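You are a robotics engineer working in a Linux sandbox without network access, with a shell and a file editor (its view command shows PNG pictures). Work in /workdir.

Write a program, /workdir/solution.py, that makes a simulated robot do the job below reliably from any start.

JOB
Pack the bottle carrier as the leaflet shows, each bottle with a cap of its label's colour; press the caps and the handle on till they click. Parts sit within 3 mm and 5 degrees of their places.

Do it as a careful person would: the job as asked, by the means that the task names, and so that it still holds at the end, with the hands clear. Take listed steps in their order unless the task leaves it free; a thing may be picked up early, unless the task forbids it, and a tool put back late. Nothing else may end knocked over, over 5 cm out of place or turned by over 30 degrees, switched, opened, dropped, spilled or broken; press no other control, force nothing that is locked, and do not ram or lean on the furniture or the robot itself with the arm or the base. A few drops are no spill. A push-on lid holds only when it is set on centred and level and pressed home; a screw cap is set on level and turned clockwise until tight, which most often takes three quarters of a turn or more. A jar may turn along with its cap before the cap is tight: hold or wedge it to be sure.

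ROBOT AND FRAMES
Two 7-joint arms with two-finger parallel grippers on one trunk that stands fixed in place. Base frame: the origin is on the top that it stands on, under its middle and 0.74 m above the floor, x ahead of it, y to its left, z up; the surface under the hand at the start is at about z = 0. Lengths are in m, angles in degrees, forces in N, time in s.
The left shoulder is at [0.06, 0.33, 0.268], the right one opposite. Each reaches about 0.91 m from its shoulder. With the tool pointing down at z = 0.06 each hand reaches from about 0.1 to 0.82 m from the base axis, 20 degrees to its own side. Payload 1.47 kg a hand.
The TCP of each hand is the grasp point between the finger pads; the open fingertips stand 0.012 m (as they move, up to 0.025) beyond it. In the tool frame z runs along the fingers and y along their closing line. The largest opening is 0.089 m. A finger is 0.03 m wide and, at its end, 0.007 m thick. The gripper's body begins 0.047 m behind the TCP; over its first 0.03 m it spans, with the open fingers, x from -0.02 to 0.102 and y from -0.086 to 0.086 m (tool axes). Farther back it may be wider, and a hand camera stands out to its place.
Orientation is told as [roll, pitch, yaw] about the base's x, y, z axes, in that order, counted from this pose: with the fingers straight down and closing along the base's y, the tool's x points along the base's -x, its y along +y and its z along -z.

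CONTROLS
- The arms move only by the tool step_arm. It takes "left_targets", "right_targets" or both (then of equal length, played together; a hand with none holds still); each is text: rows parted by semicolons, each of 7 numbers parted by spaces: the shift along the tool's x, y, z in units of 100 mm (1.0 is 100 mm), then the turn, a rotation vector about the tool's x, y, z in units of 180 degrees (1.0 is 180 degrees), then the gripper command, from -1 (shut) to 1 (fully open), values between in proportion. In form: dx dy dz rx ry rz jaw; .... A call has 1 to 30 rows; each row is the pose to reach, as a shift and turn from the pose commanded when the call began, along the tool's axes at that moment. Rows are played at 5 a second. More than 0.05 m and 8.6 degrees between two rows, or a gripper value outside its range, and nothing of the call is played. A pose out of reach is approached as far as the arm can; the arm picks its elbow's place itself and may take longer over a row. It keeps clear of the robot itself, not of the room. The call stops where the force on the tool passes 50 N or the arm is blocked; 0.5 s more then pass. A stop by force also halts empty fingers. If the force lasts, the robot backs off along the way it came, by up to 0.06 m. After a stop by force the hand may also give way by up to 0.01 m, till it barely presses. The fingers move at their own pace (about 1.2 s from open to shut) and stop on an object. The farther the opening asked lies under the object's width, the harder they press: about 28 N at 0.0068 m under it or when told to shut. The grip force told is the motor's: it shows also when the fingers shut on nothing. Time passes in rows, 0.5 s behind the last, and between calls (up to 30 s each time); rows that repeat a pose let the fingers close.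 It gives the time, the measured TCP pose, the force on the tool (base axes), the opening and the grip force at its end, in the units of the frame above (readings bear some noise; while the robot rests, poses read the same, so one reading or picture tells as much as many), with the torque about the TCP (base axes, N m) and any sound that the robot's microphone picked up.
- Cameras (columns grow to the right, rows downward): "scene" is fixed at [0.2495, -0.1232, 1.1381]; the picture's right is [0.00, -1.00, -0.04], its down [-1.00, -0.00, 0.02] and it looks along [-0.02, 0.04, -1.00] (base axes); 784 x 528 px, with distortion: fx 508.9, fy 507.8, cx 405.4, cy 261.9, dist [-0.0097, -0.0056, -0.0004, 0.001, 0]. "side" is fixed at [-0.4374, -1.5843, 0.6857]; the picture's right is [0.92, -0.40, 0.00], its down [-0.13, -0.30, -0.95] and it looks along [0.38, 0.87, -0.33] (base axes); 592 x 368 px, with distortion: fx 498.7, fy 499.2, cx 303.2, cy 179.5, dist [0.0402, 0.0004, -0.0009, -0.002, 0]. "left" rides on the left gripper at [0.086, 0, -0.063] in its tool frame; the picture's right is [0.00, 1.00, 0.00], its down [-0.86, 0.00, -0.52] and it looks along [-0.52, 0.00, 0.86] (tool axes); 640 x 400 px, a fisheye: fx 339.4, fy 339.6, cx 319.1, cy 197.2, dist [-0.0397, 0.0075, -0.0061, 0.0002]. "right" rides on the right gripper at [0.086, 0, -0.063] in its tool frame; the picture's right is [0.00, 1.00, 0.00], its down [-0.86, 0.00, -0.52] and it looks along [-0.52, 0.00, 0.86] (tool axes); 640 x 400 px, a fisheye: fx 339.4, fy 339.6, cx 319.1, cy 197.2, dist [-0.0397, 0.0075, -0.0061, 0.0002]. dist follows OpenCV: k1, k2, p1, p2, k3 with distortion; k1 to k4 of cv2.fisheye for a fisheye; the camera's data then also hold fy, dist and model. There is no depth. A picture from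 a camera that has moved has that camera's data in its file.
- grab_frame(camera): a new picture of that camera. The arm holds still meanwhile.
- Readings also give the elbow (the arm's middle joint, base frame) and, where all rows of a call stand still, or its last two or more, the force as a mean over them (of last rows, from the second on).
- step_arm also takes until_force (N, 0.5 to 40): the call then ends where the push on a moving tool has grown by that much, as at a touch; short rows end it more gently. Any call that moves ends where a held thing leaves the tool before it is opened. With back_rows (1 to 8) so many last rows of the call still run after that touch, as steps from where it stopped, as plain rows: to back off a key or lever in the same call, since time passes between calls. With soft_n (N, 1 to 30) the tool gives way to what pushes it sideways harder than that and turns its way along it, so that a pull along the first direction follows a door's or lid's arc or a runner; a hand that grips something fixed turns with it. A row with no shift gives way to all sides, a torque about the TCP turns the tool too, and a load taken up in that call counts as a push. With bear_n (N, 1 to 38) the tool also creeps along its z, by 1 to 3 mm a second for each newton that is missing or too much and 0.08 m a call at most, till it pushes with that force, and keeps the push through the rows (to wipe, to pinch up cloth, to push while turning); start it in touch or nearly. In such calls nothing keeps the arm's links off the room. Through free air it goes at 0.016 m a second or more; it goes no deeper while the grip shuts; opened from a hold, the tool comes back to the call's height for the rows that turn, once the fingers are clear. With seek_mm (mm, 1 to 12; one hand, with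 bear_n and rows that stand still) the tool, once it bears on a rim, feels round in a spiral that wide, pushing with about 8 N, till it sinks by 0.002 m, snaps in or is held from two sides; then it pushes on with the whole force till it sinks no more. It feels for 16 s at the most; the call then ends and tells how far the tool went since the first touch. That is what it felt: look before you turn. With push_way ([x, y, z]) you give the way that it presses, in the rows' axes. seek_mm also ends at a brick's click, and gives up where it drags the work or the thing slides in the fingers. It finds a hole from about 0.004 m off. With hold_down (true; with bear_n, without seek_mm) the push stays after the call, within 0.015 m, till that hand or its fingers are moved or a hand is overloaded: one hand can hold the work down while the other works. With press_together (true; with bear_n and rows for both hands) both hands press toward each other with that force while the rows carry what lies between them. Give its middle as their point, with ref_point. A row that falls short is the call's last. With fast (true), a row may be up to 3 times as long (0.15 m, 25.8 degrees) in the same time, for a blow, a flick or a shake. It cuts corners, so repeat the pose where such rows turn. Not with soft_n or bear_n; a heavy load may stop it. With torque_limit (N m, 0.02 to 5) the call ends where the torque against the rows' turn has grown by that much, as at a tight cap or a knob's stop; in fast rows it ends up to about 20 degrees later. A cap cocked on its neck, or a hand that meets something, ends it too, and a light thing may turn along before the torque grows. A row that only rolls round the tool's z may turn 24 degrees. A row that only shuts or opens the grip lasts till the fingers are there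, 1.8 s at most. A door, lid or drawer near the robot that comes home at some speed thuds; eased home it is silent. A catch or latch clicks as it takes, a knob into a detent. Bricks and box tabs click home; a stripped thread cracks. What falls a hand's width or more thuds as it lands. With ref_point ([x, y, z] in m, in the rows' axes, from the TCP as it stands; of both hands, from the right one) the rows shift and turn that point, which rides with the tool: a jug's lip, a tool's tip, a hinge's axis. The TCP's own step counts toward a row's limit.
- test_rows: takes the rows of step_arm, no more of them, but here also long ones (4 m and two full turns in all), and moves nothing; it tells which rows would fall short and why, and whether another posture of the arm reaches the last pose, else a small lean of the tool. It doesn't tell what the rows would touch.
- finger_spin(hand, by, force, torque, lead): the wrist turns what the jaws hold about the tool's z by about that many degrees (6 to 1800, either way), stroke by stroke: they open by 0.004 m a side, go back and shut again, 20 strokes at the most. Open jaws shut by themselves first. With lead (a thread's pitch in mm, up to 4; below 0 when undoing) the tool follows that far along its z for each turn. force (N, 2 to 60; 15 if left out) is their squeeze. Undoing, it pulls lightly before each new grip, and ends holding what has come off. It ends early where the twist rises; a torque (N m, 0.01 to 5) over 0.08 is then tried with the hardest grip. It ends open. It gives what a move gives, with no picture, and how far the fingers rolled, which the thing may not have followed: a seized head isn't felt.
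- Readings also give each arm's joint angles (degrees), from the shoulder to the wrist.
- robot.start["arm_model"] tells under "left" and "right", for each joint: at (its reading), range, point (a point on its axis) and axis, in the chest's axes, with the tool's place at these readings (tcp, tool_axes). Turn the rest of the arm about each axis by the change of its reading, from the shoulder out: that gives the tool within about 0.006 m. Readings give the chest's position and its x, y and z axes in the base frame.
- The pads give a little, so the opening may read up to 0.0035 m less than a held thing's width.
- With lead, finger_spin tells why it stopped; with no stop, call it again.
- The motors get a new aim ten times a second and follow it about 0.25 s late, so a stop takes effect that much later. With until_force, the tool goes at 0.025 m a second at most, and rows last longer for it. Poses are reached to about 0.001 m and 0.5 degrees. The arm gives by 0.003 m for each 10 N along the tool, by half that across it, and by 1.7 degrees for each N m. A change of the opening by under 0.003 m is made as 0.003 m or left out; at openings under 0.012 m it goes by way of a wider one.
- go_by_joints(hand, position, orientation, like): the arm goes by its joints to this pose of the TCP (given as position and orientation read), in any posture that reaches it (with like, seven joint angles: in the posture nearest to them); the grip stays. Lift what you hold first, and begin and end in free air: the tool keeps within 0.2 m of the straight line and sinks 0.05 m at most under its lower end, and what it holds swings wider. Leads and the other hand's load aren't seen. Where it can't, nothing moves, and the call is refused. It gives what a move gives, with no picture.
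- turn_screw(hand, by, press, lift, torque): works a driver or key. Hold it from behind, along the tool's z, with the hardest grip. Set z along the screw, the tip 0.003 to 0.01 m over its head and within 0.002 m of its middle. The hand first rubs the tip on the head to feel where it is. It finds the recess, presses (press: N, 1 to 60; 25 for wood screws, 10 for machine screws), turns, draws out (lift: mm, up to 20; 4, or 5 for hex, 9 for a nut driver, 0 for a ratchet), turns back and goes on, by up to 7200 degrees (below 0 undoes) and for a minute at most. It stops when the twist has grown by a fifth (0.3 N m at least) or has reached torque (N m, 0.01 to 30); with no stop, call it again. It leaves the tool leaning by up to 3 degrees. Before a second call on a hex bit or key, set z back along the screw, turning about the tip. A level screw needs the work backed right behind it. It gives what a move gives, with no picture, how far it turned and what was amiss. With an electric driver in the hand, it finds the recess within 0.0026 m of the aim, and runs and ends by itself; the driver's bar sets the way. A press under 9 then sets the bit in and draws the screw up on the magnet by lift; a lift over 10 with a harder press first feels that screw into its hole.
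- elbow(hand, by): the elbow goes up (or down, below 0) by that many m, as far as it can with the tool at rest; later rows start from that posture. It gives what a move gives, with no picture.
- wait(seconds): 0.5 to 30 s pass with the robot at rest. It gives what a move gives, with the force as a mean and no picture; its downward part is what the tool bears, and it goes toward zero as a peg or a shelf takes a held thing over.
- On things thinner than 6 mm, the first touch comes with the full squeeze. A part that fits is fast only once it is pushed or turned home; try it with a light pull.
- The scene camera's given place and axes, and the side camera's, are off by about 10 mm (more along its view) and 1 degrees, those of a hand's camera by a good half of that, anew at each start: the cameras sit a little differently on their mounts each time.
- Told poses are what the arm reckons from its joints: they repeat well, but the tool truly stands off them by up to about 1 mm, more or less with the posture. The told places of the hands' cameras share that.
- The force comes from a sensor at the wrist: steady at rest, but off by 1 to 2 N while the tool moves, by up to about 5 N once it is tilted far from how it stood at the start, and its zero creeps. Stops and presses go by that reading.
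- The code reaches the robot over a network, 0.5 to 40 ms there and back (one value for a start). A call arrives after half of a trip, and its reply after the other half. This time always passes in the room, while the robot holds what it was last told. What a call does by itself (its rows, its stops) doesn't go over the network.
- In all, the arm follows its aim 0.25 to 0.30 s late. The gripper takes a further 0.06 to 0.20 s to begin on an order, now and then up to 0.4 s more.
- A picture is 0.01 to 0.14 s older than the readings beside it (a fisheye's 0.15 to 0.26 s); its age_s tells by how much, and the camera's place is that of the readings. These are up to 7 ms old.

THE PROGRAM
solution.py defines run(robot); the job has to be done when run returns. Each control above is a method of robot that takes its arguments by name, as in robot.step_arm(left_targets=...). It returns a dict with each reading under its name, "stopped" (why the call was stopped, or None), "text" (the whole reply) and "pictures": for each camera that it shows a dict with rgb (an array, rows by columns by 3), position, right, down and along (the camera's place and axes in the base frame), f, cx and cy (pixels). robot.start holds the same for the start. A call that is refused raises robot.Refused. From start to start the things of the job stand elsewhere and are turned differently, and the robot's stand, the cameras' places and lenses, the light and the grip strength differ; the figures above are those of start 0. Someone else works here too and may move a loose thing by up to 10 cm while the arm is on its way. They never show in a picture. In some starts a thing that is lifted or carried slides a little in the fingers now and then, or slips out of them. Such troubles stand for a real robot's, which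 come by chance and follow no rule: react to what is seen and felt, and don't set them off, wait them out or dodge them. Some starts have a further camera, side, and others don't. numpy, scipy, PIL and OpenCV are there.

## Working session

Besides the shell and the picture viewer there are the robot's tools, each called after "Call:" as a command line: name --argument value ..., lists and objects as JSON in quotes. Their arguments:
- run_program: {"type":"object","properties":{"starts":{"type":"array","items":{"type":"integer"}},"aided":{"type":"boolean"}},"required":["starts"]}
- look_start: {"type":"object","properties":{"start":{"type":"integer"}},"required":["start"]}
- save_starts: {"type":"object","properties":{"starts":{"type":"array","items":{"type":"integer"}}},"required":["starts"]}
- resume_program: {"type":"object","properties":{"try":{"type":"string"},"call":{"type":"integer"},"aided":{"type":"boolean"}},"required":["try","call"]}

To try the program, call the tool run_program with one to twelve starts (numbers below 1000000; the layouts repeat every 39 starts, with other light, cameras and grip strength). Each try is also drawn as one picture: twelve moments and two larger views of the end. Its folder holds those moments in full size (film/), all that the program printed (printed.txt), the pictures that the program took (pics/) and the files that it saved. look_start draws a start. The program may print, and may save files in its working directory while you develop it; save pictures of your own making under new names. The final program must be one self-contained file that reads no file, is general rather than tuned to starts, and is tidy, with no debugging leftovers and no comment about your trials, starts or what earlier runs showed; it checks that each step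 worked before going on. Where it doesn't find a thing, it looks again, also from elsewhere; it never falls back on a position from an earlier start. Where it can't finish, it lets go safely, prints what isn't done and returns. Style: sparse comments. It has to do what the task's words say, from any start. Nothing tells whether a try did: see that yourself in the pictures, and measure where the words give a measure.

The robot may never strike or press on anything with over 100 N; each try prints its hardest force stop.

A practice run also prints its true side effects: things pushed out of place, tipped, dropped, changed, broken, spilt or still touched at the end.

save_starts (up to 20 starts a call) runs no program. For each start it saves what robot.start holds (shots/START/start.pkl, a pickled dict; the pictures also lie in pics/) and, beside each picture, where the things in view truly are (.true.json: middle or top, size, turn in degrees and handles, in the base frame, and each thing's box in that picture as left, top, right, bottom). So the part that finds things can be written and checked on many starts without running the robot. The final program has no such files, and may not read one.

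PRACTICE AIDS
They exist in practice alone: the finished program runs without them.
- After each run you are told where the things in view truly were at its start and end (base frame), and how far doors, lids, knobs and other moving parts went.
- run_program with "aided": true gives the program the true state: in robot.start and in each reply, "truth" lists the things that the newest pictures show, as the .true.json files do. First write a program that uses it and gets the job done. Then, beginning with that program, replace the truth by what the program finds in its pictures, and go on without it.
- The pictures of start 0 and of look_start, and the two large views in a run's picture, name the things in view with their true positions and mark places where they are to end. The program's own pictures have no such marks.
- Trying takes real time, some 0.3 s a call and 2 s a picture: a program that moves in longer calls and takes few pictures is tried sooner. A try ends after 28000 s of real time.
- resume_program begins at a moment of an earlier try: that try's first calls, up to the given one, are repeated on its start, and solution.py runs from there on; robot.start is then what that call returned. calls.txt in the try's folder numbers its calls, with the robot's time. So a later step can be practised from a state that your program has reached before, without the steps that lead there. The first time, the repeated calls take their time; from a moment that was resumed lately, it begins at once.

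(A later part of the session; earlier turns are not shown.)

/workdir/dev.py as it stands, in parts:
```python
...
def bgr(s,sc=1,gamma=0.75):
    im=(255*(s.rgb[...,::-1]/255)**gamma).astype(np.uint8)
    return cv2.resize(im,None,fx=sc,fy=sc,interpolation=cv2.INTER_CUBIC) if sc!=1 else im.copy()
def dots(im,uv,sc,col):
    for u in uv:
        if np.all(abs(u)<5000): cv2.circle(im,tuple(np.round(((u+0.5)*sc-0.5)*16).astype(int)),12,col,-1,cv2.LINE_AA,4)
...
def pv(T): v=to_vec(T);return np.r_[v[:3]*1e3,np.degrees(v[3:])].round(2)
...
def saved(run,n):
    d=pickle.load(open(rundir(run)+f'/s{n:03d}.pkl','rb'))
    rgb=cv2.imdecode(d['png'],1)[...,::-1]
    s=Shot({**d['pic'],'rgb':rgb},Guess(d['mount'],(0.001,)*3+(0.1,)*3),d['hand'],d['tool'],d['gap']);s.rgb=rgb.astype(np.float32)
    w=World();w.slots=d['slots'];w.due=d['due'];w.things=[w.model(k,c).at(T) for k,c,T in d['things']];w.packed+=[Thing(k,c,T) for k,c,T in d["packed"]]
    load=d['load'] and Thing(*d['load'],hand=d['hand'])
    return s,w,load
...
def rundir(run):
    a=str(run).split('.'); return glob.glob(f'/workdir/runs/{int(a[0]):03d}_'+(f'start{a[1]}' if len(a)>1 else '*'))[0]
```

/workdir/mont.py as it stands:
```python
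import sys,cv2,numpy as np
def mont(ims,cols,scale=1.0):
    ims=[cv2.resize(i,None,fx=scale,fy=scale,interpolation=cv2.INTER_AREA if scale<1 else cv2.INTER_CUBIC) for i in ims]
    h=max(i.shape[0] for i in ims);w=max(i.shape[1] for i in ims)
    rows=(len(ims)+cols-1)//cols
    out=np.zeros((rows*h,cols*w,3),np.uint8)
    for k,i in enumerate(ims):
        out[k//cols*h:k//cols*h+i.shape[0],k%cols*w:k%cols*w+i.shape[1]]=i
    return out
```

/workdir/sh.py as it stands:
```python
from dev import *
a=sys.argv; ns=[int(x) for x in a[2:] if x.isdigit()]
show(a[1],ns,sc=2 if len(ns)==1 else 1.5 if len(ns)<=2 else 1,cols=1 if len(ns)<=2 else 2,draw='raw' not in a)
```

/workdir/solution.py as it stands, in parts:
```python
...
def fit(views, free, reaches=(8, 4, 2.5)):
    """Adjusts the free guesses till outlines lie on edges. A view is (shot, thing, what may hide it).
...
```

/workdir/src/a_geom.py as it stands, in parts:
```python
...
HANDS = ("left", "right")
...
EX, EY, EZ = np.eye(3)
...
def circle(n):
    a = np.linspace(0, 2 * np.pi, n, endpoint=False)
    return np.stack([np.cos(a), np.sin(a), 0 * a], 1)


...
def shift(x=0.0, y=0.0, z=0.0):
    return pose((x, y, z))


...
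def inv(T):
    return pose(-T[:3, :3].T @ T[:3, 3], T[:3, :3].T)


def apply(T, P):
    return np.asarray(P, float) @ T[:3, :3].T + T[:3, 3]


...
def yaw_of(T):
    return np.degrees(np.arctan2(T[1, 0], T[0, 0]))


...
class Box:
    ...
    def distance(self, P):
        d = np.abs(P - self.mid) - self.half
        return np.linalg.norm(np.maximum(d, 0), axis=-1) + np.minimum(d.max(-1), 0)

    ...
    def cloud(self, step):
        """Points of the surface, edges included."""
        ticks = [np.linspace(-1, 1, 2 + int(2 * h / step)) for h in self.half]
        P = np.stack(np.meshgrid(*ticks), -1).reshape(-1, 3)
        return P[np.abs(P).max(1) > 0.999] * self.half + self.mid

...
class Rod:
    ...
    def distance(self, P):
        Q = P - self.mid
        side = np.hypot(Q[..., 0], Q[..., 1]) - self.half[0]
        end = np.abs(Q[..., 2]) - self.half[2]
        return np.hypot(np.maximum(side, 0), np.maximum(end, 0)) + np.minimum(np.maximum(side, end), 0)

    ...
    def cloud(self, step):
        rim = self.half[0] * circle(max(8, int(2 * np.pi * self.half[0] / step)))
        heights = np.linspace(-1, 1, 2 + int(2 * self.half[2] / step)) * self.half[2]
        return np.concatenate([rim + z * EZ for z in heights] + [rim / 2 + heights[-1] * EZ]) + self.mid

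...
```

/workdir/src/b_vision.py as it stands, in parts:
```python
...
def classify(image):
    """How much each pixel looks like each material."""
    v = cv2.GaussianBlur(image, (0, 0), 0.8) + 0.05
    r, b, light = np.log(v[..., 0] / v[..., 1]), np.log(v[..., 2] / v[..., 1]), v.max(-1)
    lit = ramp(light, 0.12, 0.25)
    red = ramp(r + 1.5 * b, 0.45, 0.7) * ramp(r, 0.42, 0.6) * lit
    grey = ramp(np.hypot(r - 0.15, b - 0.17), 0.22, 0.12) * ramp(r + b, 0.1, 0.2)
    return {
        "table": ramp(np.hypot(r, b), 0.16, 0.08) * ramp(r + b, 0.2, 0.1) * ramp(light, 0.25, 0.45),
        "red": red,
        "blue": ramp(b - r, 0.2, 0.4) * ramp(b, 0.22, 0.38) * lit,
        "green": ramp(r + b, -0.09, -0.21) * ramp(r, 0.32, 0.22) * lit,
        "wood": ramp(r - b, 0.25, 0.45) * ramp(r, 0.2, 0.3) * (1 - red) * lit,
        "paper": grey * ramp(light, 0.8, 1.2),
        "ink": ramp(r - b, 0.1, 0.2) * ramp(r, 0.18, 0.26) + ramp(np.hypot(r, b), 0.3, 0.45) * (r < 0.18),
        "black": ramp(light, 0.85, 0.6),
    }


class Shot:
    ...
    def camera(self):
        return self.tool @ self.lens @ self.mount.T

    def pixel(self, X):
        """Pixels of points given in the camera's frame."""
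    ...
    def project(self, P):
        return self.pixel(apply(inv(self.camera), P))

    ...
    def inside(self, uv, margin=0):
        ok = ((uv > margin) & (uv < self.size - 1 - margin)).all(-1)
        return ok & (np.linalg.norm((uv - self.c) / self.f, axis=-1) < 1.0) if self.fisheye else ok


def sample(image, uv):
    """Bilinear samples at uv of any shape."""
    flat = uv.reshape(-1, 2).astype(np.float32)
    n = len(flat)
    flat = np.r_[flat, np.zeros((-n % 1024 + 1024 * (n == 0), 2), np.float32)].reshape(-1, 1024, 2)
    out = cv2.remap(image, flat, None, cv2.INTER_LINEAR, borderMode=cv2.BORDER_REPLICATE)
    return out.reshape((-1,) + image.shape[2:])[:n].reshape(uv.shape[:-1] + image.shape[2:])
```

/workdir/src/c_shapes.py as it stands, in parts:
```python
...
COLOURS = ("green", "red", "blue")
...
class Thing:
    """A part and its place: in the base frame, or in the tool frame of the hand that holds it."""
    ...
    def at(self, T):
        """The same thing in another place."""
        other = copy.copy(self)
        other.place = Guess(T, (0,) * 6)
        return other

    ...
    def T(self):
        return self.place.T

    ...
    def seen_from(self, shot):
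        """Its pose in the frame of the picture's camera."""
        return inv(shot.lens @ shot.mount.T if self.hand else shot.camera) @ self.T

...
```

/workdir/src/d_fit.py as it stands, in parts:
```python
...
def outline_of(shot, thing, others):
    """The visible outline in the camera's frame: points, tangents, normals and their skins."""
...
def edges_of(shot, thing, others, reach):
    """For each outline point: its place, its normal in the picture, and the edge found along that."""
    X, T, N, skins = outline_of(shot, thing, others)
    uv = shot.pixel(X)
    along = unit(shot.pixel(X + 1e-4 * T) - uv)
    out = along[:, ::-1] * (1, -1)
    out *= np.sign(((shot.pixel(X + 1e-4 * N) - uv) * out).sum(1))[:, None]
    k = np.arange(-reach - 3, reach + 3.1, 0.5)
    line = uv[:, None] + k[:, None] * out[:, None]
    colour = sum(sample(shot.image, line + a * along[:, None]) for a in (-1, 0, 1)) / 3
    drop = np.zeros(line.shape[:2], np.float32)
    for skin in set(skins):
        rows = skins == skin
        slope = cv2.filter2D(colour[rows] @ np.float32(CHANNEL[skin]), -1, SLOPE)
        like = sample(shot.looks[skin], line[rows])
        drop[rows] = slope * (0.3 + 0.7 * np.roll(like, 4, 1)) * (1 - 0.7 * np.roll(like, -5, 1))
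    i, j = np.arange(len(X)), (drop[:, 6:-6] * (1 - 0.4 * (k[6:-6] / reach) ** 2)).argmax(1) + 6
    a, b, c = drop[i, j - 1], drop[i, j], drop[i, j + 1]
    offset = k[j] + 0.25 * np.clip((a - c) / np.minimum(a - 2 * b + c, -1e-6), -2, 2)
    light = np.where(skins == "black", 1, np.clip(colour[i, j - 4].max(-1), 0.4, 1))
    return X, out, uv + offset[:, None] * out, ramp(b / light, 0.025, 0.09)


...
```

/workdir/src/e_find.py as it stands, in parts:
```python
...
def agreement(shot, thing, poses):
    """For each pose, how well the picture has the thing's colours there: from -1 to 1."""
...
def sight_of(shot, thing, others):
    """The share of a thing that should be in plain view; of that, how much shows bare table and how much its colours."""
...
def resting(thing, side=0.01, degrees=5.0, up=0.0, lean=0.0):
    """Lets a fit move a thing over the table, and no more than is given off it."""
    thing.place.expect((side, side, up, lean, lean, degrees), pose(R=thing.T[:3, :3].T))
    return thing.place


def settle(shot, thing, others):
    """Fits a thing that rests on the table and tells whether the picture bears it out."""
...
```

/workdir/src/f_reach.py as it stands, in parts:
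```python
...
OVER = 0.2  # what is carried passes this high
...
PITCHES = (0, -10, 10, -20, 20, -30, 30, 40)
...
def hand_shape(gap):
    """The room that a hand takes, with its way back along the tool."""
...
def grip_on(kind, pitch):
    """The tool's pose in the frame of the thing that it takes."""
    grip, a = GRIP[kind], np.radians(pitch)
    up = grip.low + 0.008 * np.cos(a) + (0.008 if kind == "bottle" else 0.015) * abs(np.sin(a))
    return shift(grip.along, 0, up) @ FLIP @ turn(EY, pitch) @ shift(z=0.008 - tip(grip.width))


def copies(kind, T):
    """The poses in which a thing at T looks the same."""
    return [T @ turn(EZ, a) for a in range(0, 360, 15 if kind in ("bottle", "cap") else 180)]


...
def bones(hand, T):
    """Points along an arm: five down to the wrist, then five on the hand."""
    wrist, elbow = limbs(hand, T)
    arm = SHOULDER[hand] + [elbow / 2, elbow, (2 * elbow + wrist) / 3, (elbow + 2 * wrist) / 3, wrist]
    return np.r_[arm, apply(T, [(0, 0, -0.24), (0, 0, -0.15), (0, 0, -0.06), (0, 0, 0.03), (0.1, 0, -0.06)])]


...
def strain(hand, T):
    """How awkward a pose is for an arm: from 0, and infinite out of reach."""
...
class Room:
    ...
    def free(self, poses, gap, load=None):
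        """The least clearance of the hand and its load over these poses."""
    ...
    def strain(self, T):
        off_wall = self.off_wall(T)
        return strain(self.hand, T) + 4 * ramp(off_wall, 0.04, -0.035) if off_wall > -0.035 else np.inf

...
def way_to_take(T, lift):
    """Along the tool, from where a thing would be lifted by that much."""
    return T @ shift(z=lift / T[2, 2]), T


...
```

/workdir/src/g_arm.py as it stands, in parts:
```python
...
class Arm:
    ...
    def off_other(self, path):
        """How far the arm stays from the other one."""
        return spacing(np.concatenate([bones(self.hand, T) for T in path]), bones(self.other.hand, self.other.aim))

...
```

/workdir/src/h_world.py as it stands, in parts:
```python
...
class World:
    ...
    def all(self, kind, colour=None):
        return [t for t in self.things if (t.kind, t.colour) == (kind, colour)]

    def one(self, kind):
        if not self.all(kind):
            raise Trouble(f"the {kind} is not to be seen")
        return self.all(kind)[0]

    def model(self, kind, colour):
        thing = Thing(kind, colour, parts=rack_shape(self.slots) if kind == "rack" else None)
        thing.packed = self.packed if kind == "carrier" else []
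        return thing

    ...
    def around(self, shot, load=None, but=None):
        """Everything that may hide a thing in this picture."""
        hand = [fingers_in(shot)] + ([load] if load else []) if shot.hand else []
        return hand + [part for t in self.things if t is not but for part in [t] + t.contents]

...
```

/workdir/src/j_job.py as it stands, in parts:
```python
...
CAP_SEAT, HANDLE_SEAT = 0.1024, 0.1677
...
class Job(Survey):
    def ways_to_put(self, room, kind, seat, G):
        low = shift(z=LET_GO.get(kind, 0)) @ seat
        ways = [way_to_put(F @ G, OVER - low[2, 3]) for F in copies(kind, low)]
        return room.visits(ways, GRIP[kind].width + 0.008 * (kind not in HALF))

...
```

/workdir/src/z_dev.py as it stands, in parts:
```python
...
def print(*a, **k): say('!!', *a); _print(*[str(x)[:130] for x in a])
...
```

```bash
cd /workdir && sed -i 's/ramp(r + b, -0.09, -0.21)/ramp(r + b, -0.11, -0.25)/' src/b_vision.py; cat > t37.py <<'EOF'
from dev import *
ims=[]
for run,n in (('31.24',107),('31.24',109),('31.26',85),('31.26',93)):
    s,w,load=saved(run,n); c=w.one('carrier'); al=w.around(s,load,c); im=bgr(s,1)
    dots(im,s.pixel(outline_of(s,c,al)[0]),1,(255,255,0))
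    tr=c.at(c.T); ok=settle(s,tr,al); print(run,n,ok,'merit',tr.merit,sight_of(s,tr,al),fit([(s,tr,al)],[resting(tr)],(2,)),pv(inv(c.T)@tr.T))
    ims.append(im)
cv2.imwrite('v/a.png',np.vstack([np.hstack(ims[:2]),np.hstack(ims[2:])]))
EOF
python t37.py
```

```text
31.24 107 False merit 0.2606654382583143 (np.float64(0.6894294607624042), np.float64(8.874217748448068e-07), np.float64(0.792999927448829)) [(np.float32(0.32457793), 353)] [-0.33 -0.39 -0.   -0.    0.    0.04]
31.24 109 False merit 0.016187420432395884 (np.float64(0.6642457570288501), np.float64(0.19726887000141563), np.float64(0.28479988598467754)) [(np.float32(0.057677317), 325)] [-7.57  0.01  0.   -0.    0.   -0.5 ]
31.26 85 False merit 0.2376945589466085 (np.float64(0.764379259549686), np.float64(0.0005472373405709905), np.float64(0.6872413467552513)) [(np.float32(0.34500855), 285)] [ 0.27  1.56 -0.   -0.    0.    1.07]
31.26 93 False merit 0.23158621151652295 (np.float64(0.7771763192780166), np.float64(0.001428010243482623), np.float64(0.6653812240771297)) [(np.float32(0.34772262), 309)] [ 2.17  0.31 -0.   -0.    0.   -0.43]
```

View /workdir/v/a.png

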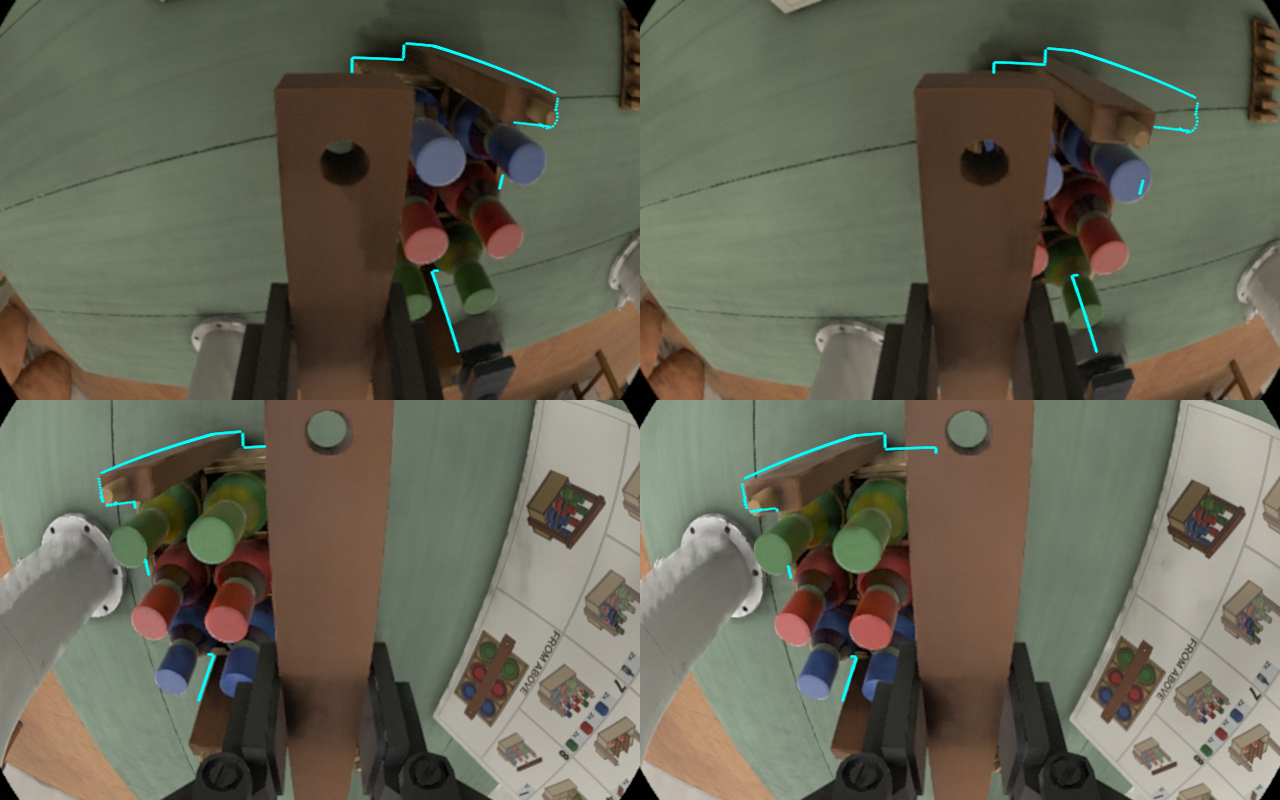

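```bash
cd /workdir && sed -i 's/np.clip(colour\[i, j - 4\].max(-1), 0.4, 1)/np.clip(colour[i, j - 4].max(-1), 0.25, 1)/' src/d_fit.py && python t37.py | sed 's/np.float..//g' | cut -c1-200; cat > t39.py <<'EOF'
from dev import *
import types
def job_from(run,n):
    st=pickle.load(open(rundir(run)+f'/state{n}.pkl','rb')); k=int(run.split('.')[1])
    start=pickle.load(open(f'/workdir/shots/{k%39}/start.pkl','rb'))
    j=Job(types.SimpleNamespace(start=start)); w=j.world; j.order = st['order']; w.slots = st['slots']; w.wall = st['wall']; w.due = st['due']
    w.packed += [Thing(k, c, T) for k, c, T, _ in st['packed']]; w.things = [w.model(k, c).at(T) for k, c, T, _ in st['things']]
    for h, a in j.arms.items():
        d = dict(st['arms'][h]); a.mount.T = d.pop('mount'); l = d.pop('load'); a.load = l and Thing(l[0], l[1], l[2], hand=h); vars(a).update(d)
    return j
if __name__=='__main__':
    j=job_from('31.20',375)
    for a in j.arms.values(): print(a.hand,a.bearing,a.reply[a.hand+'_elbow'],a.reply[a.hand+'_joint angles'],'\n',bones(a.hand,a.aim)[[1,4,6,9]].round(3).tolist())
    print(a.off_other([a.aim]))
    j=job_from('31.22',577); w=j.world; t=w.one('handle'); print(pv(t.T),pv(w.one('carrier').T),pv(w.one('leaflet').T))
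    for h in HANDS:
        room=w.room(h,t); res=[]
        for p in PITCHES:
            G=grip_on('handle',p)
            put=next(j.ways_to_put(w.room(h),'handle',w.one('carrier').T@shift(z=HANDLE_SEAT),G),(np.inf,))[0]
            for F in copies('handle',t.T):
                way=way_to_take(F@G,OVER); gap=0.038
                P=apply(inv(way[1]),room.cloud); d,i,n=min((b.distance(P).min(),i,b.distance(P).argmin()) for i,b in enumerate(hand_shape(gap)))
                res.append((round(room.free([way[1]],gap)*1e3,1),p,round(yaw_of(F)),round(max(room.strain(T) for T in way),1),round(put,1),i,(room.cloud[n]*1e3).round()))
        for r in sorted(res,key=lambda r:-r[0])[:4]: print(h,*r)
EOF
python t39.py; sed -n '/^\[370 /,/^\[375 /p' runs/031_start20/log.txt | head -3; grep -E '^ *37[0-4]' runs/031_start20/calls.txt | cut -c1-250
```

```text
31.24 107 False merit 0.2967723349430752 ((0.6893058144947962), (1.0247323551415128e-06), (0.7933517284256115)) [((0.3782244), 353)] [-0.33 -0.37 -0.   -0.    0.    0.  ]
31.24 109 False merit 0.016187420432395884 ((0.6642457570288501), (0.19726887000141563), (0.28479988598467754)) [((0.057677317), 325)] [-7.57  0.01  0.   -0.    0.   -0.5 ]
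31.26 85 False merit 0.24939682230458257 ((0.7642998450148472), (0.0005225915731242758), (0.6879504890690897)) [((0.36161986), 285)] [ 0.26  1.64 -0.   -0.    0.    1.13]
31.26 93 False merit 0.24124749364096146 ((0.777171958013747), (0.0014284916341653834), (0.6653314393641026)) [((0.36241704), 309)] [ 2.17  0.32 -0.   -0.    0.   -0.43]
left [  0.5  -79.61   0.33 103.31   0.1 ] [0.087, 0.265, 0.5568] [34.6, 4.6, 47.2, 96.8, -3.5, 80.1, 105.9] 
 [[0.072, 0.262, 0.558], [0.135, -0.083, 0.574], [0.149, -0.158, 0.477], [0.241, -0.117, 0.387]]
right [  0.4  -30.     0.36   0.     0.  ] [0.0331, -0.3271, 0.564] [-21.2, -15.2, -7.3, 110.9, -2.3, 84.1, 2.2] 
 [[0.039, -0.318, 0.565], [0.341, -0.492, 0.607], [0.406, -0.53, 0.51], [0.493, -0.58, 0.42]]
0.19437608892101418
[ 381.99 -151.85   -0.     -0.      0.     93.85] [ 270.28 -184.44    0.      0.      0.    -86.98] [ 482.87 -279.39    0.     46.56  -46.99  -81.4 ]
left -6.2 0 94 3.1 0.0 5 [ 322. -126.   72.]
left -6.4 -10 -86 1.4 0.0 5 [ 325. -190.   60.]
left -7.1 -20 94 3.1 1.3 5 [ 321. -109.   66.]
left -7.3 0 -86 0.0 0.0 5 [ 325. -184.   60.]
right -6.2 0 94 0.1 0.1 5 [ 322. -126.   72.]
right -6.4 -10 -86 0.4 0.1 5 [ 325. -190.   60.]
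right -7.1 -20 94 0.1 0.1 5 [ 321. -109.   66.]
right -7.3 0 -86 0.4 0.1 5 [ 325. -184.   60.]
[370 t556 p46] check_load 0.67 [  0.23   0.29 125.44  -0.1   -0.19   0.  ] 0.0187
[374 t563 p46] !! blue bottle: the left hand fell short
[375 t564 p46] pack blue bottle
370 556.0 s grab_frame
371 557.4 s step_arm
372 561.2 s step_arm
373 562.0 s step_arm
374 562.8 s step_arm
```

```bash
cd /workdir && cat > slides.py <<'EOF'
import glob,re,sys,numpy as np
for d in sorted(sum([glob.glob(f'runs/{int(a):03d}_*') for a in sys.argv[1:]],[])):
    out=[];cur=None
    for l in open(d+'/log.txt'):
        m=re.search(r'===== (\w+) (\w+)',l)
        if m: cur=[(m[2] if m[2] in('cap','bottle') else m[1])[0].upper()]; out.append(cur); pit=float(re.findall(r'-?[\d.]+',l.split('[')[-1])[-1])
        m=re.search(r'check_load [\d.]+ \[(.*)\]',l)
        if m and cur:
            v=[float(x) for x in m[1].split()]; nom={'B':125.4,'C':29.0,'H':25}.get(cur[0],0); s=np.hypot(v[0] if cur[0]!='H' else 0,v[2])-nom
            if abs(s)>2.2 and abs(pit)<15: cur.append(f'{s:.0f}')
        m=re.search(r'rim -?1.0 at \[(.*?)\]',l)
        if m and cur:
            z=float(m[1].split()[2])-64
            if abs(z)>1.8: cur.append(f'{z:.0f}')
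        if ('LOST' in l or 'held thing' in l) and cur: cur.append('X')
    print(d[5:],' '.join(c[0]+','.join(c[1:]) for c in out))
EOF
python slides.py 21 22 23 24 25 26 27 28 30 31 2>&1 | cut -c1-150
```

```text
Traceback (most recent call last):
  File "/workdir/slides.py", line 4, in <module>
    for l in open(d+'/log.txt'):
             ~~~~^^^^^^^^^^^^^^
FileNotFoundError: [Errno 2] No such file or directory: 'runs/021_start0/log.txt'
```

```bash
cd /workdir && sed -i "s#for l in open(d+'/log.txt'):#for l in open((glob.glob(d+'/log.txt')+[d+'/printed.txt'])[0]):#" slides.py; python slides.py 21 22 23 24 25 26 27 28 30 31 2>&1 | grep -E ' .*[A-Z].*[A-Z]' | cut -c1-130; python sh.py 31.25 55 56 59 60 raw; grep -E 'see|go_over' runs/031_start25/log.txt | sed -n '/p56/,$p' | head -8 | cut -c1-140
```

```text
021_start0 L S
021_start1 L S SX
021_start2 L S S B4,3 B5,4 B3,3 B5,4 B4,5 B2,3 C4,5 C C5,5 C6,6 C4,4 C4,4 H2,2
021_start3 L S S B3,4 B11,11 B12,12 B3,2 B10,11 B4,4 C C5,5 C5,5 C6,6 C4,4 C6,6 H4,4
021_start4 L S S B3,3 B4,4 B7,7 B3 B B5,5 B C6,8 C C C5,5 C5,5 C5,6 C H5,5,5,4
021_start5 L S S B3,3 B4,3 B4,5 B5,5 B4,6 B3,3 C6,6 C6,6 C5,5 C C4,4 C6,6 C H3,4,4,4,4,4,3,4,4,4,4,4
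028_start17 L S
028_start33 L L S S6,4,7,3
030_start16 L S S B B B B5,6 B B3 C2 C3,3 C C C3,3 C H
031_start19 L S S B B B B2 B B C C3 C C3 C C3,3 C C3,3 H
031_start20 L S S B B B B B
031_start21 L S S B B2 B B B3,3 B2,3 C C C C3,3 C C3,3 C C7,7 C H
031_start22 L S S B B B B B2 B2,3 C C C C4,3 C2,3 C
031_start23 L S S B B B3,4 B3 B B2 C C C C C C H6,7
031_start24 L S S B4,4 B B B B B C C3 C C C C3,3 C H
031_start25 L S S B B B B B B CX,X C C C C4,4 C H3,3,5,5,5
031_start26 L S S B B2 B2 B B B C C3,3 C3,3 C C C3,4 C6,3 H
[422 t611 p56] go_over ===== green cap right gcap(106,-192) [  0.15  71.54   0.03   3.38 -20.  ]
[1607 t2050 p145] go_over ===== red cap right rcap(304,-233) [ 0.26 21.75  0.03 -6.76  0.  ]
[1635 t2091 p149] go_over ===== red cap right rcap(456,-171) [  0.43  21.81   0.03 -21.8    0.  ]
[1688 t2162 p153] go_over ===== blue cap left bcap(203,-204) [  0.55 -74.9    0.03  29.83 -10.  ]
[1726 t2222 p157] go_over ===== blue cap right bcap(167,-339) [  0.12  -4.73   0.04   4.78 -30.  ]
[1765 t2278 p161] go_over ===== handle left han(399,256) [  0.36 -16.54   0.03 -67.89   0.  ]
[1787 t2308 p164] see None +car(377,22)
[1806 t2330 p166] see None +car(377,22)Traceback (most recent call last):
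  File "/workdir/sh.py", line 3, in <module>
    show(a[1],ns,sc=2 if len(ns)==1 else 1.5 if len(ns)<=2 else 1,cols=1 if len(ns)<=2 else 2,draw='raw' not in a)
    ~~~~^^^^^^^^^^^^^^^^^^^^^^^^^^^^^^^^^^^^^^^^^^^^^^^^^^^^^^^^^^^^^^^^^^^^^^^^^^^^^^^^^^^^^^^^^^^^^^^^^^^^^^^^^^
  File "/workdir/dev.py", line 68, in show
    s,w,load=saved(run,n);al=w.around(s,load);im=bgr(s,sc)
             ~~~~~^^^^^^^
  File "/workdir/dev.py", line 59, in saved
    d=pickle.load(open(rundir(run)+f'/s{n:03d}.pkl','rb'))
                  ~~~~^^^^^^^^^^^^^^^^^^^^^^^^^^^^^^^^^^^
FileNotFoundError: [Errno 2] No such file or directory: '/workdir/runs/031_start25/s060.pkl'
```

```bash
cd /workdir && cat > t37.py <<'EOF'
from dev import *
ims=[];P=np.array([0.225,0.144,0.014])
for f in sorted(glob.glob('runs/031_start25/s*.pkl')):
    n=int(f[-7:-4]) if f[-7:-4].isdigit() and f.split('/')[-1][1].isdigit() else 0
    if not 55<=n<75: continue
    s,w,load=saved('31.25',n); uv=s.project(P[None])
    if s.inside(uv,40)[0] and apply(inv(s.camera),P)[2]>0:
        x,y=uv[0].astype(int); im=cv2.resize(bgr(s)[y-35:y+35,x-35:x+35],None,fx=3,fy=3,interpolation=cv2.INTER_CUBIC); cv2.putText(im,str(n),(5,20),0,0.6,(255,255,255)); ims.append(im)
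        t=w.model('cap','green').at(shift(*P[:2])); print(n,np.linalg.norm(s.camera[:3,3]-P).round(2),agreement(s,t,t.T[None]),settle(s,t,w.around(s)),round(t.merit,2),w.due['cap','green'],[pv(c.T)[:2] for c in w.all('cap','green')])
cv2.imwrite('v/a.png',np.hstack(ims[:6]))
EOF
python t37.py; ls runs/031_start25/pics | grep scene | head -8
```

```text
55 0.4 [0.8] False 0.95 1 [array([ 106.07, -190.67])]
61 0.45 [0.58] True 0.36 0 []
62 0.47 [0.86] True 0.71 0 []
63 0.55 [0.77] True 0.69 0 []
64 0.72 [-0.04] False 0.0 0 []
65 0.72 [0.97] True 0.97 0 []
67 0.46 [0.91] True 0.94 0 []
70 0.49 [0.75] True 0.58 0 []
000_scene.json
000_scene.png
010_scene.json
010_scene.png
021_scene.json
021_scene.png
1227_scene.json
1227_scene.png
```

View /workdir/v/a.png

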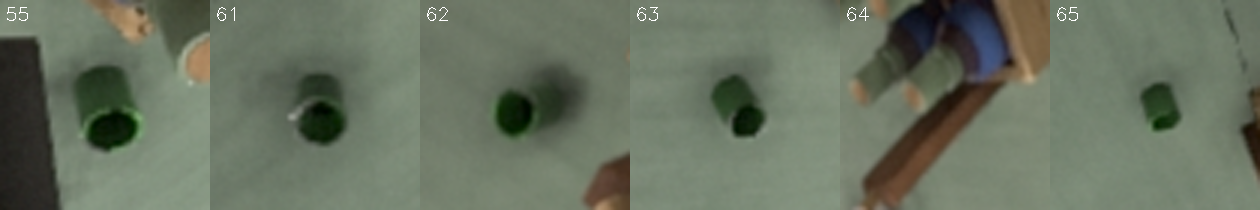

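```bash
cd /workdir && export OMP_NUM_THREADS=1; cat > t40.py <<'EOF'
from dev import *
from multiprocessing import Pool
def lit(s,t):
    C=t.seen_from(s); eye=inv(C)[:3,3]
    top=np.median(sample(s.image,s.pixel(apply(C,0.004*circle(8)+0.027*EZ))).max(1))
    ring=sample(s.image,s.pixel(apply(C,0.03*circle(16)))).max(1)
    return top,np.median(ring),np.degrees(np.arctan2(np.hypot(*eye[:2]),eye[2])),np.linalg.norm(eye)
def one(d):
    k=int(d.split('start')[1]); run=f"{int(d[5:8])}.{k}"; out=[]
    for f in sorted(glob.glob(d+'/s[01]*.pkl'))[2::2][:36]:
        n=int(f[-7:-4]); s,w,load=saved(run,n); al=w.around(s,load)
        for t in w.things:
            if t.kind=='cap' and np.linalg.norm(t.T[:3,3]-s.camera[:3,3])<0.45 and sight_of(s,t,al)[0]>0.95:
                tr=t.at(t.T)
                if settle(s,tr,w.around(s,load,t)): out.append((t.colour,*lit(s,tr),run,n))
    return out
if __name__=='__main__':
    R=sum(Pool(2).map(one,sorted(glob.glob('runs/03[01]_*')+glob.glob('runs/028_*'))),[])
    for c in COLOURS:
        a=np.array([r[1:3] for r in R if r[0]==c]); print(c,len(a),np.percentile(a[:,0],[0,1,5,50]),np.percentile(a[:,0]/a[:,1],[0,1,5,50]))
    for n in (55,61,62,63,67,70):
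        s,w,load=saved('31.25',n); t=w.model('cap','green').at(shift(0.225,0.144)); settle(s,t,w.around(s)); print(n,np.array(lit(s,t)))
EOF
python t40.py
```

```text
green 120 [0.62 0.71 0.74 0.96] [0.79 0.87 0.91 1.12]
red 168 [1.24 1.24 1.29 1.66] [1.54 1.58 1.67 1.86]
blue 201 [0.95 0.98 1.08 1.39] [1.34 1.37 1.46 1.65]
55 [ 0.12  0.81 41.87  0.41]
61 [ 0.15  0.81 26.42  0.47]
62 [ 0.14  0.86 28.95  0.48]
63 [ 0.11  0.83 41.78  0.56]
67 [ 0.25  0.77 28.68  0.48]
70 [ 0.13  0.95 33.26  0.5 ]
```

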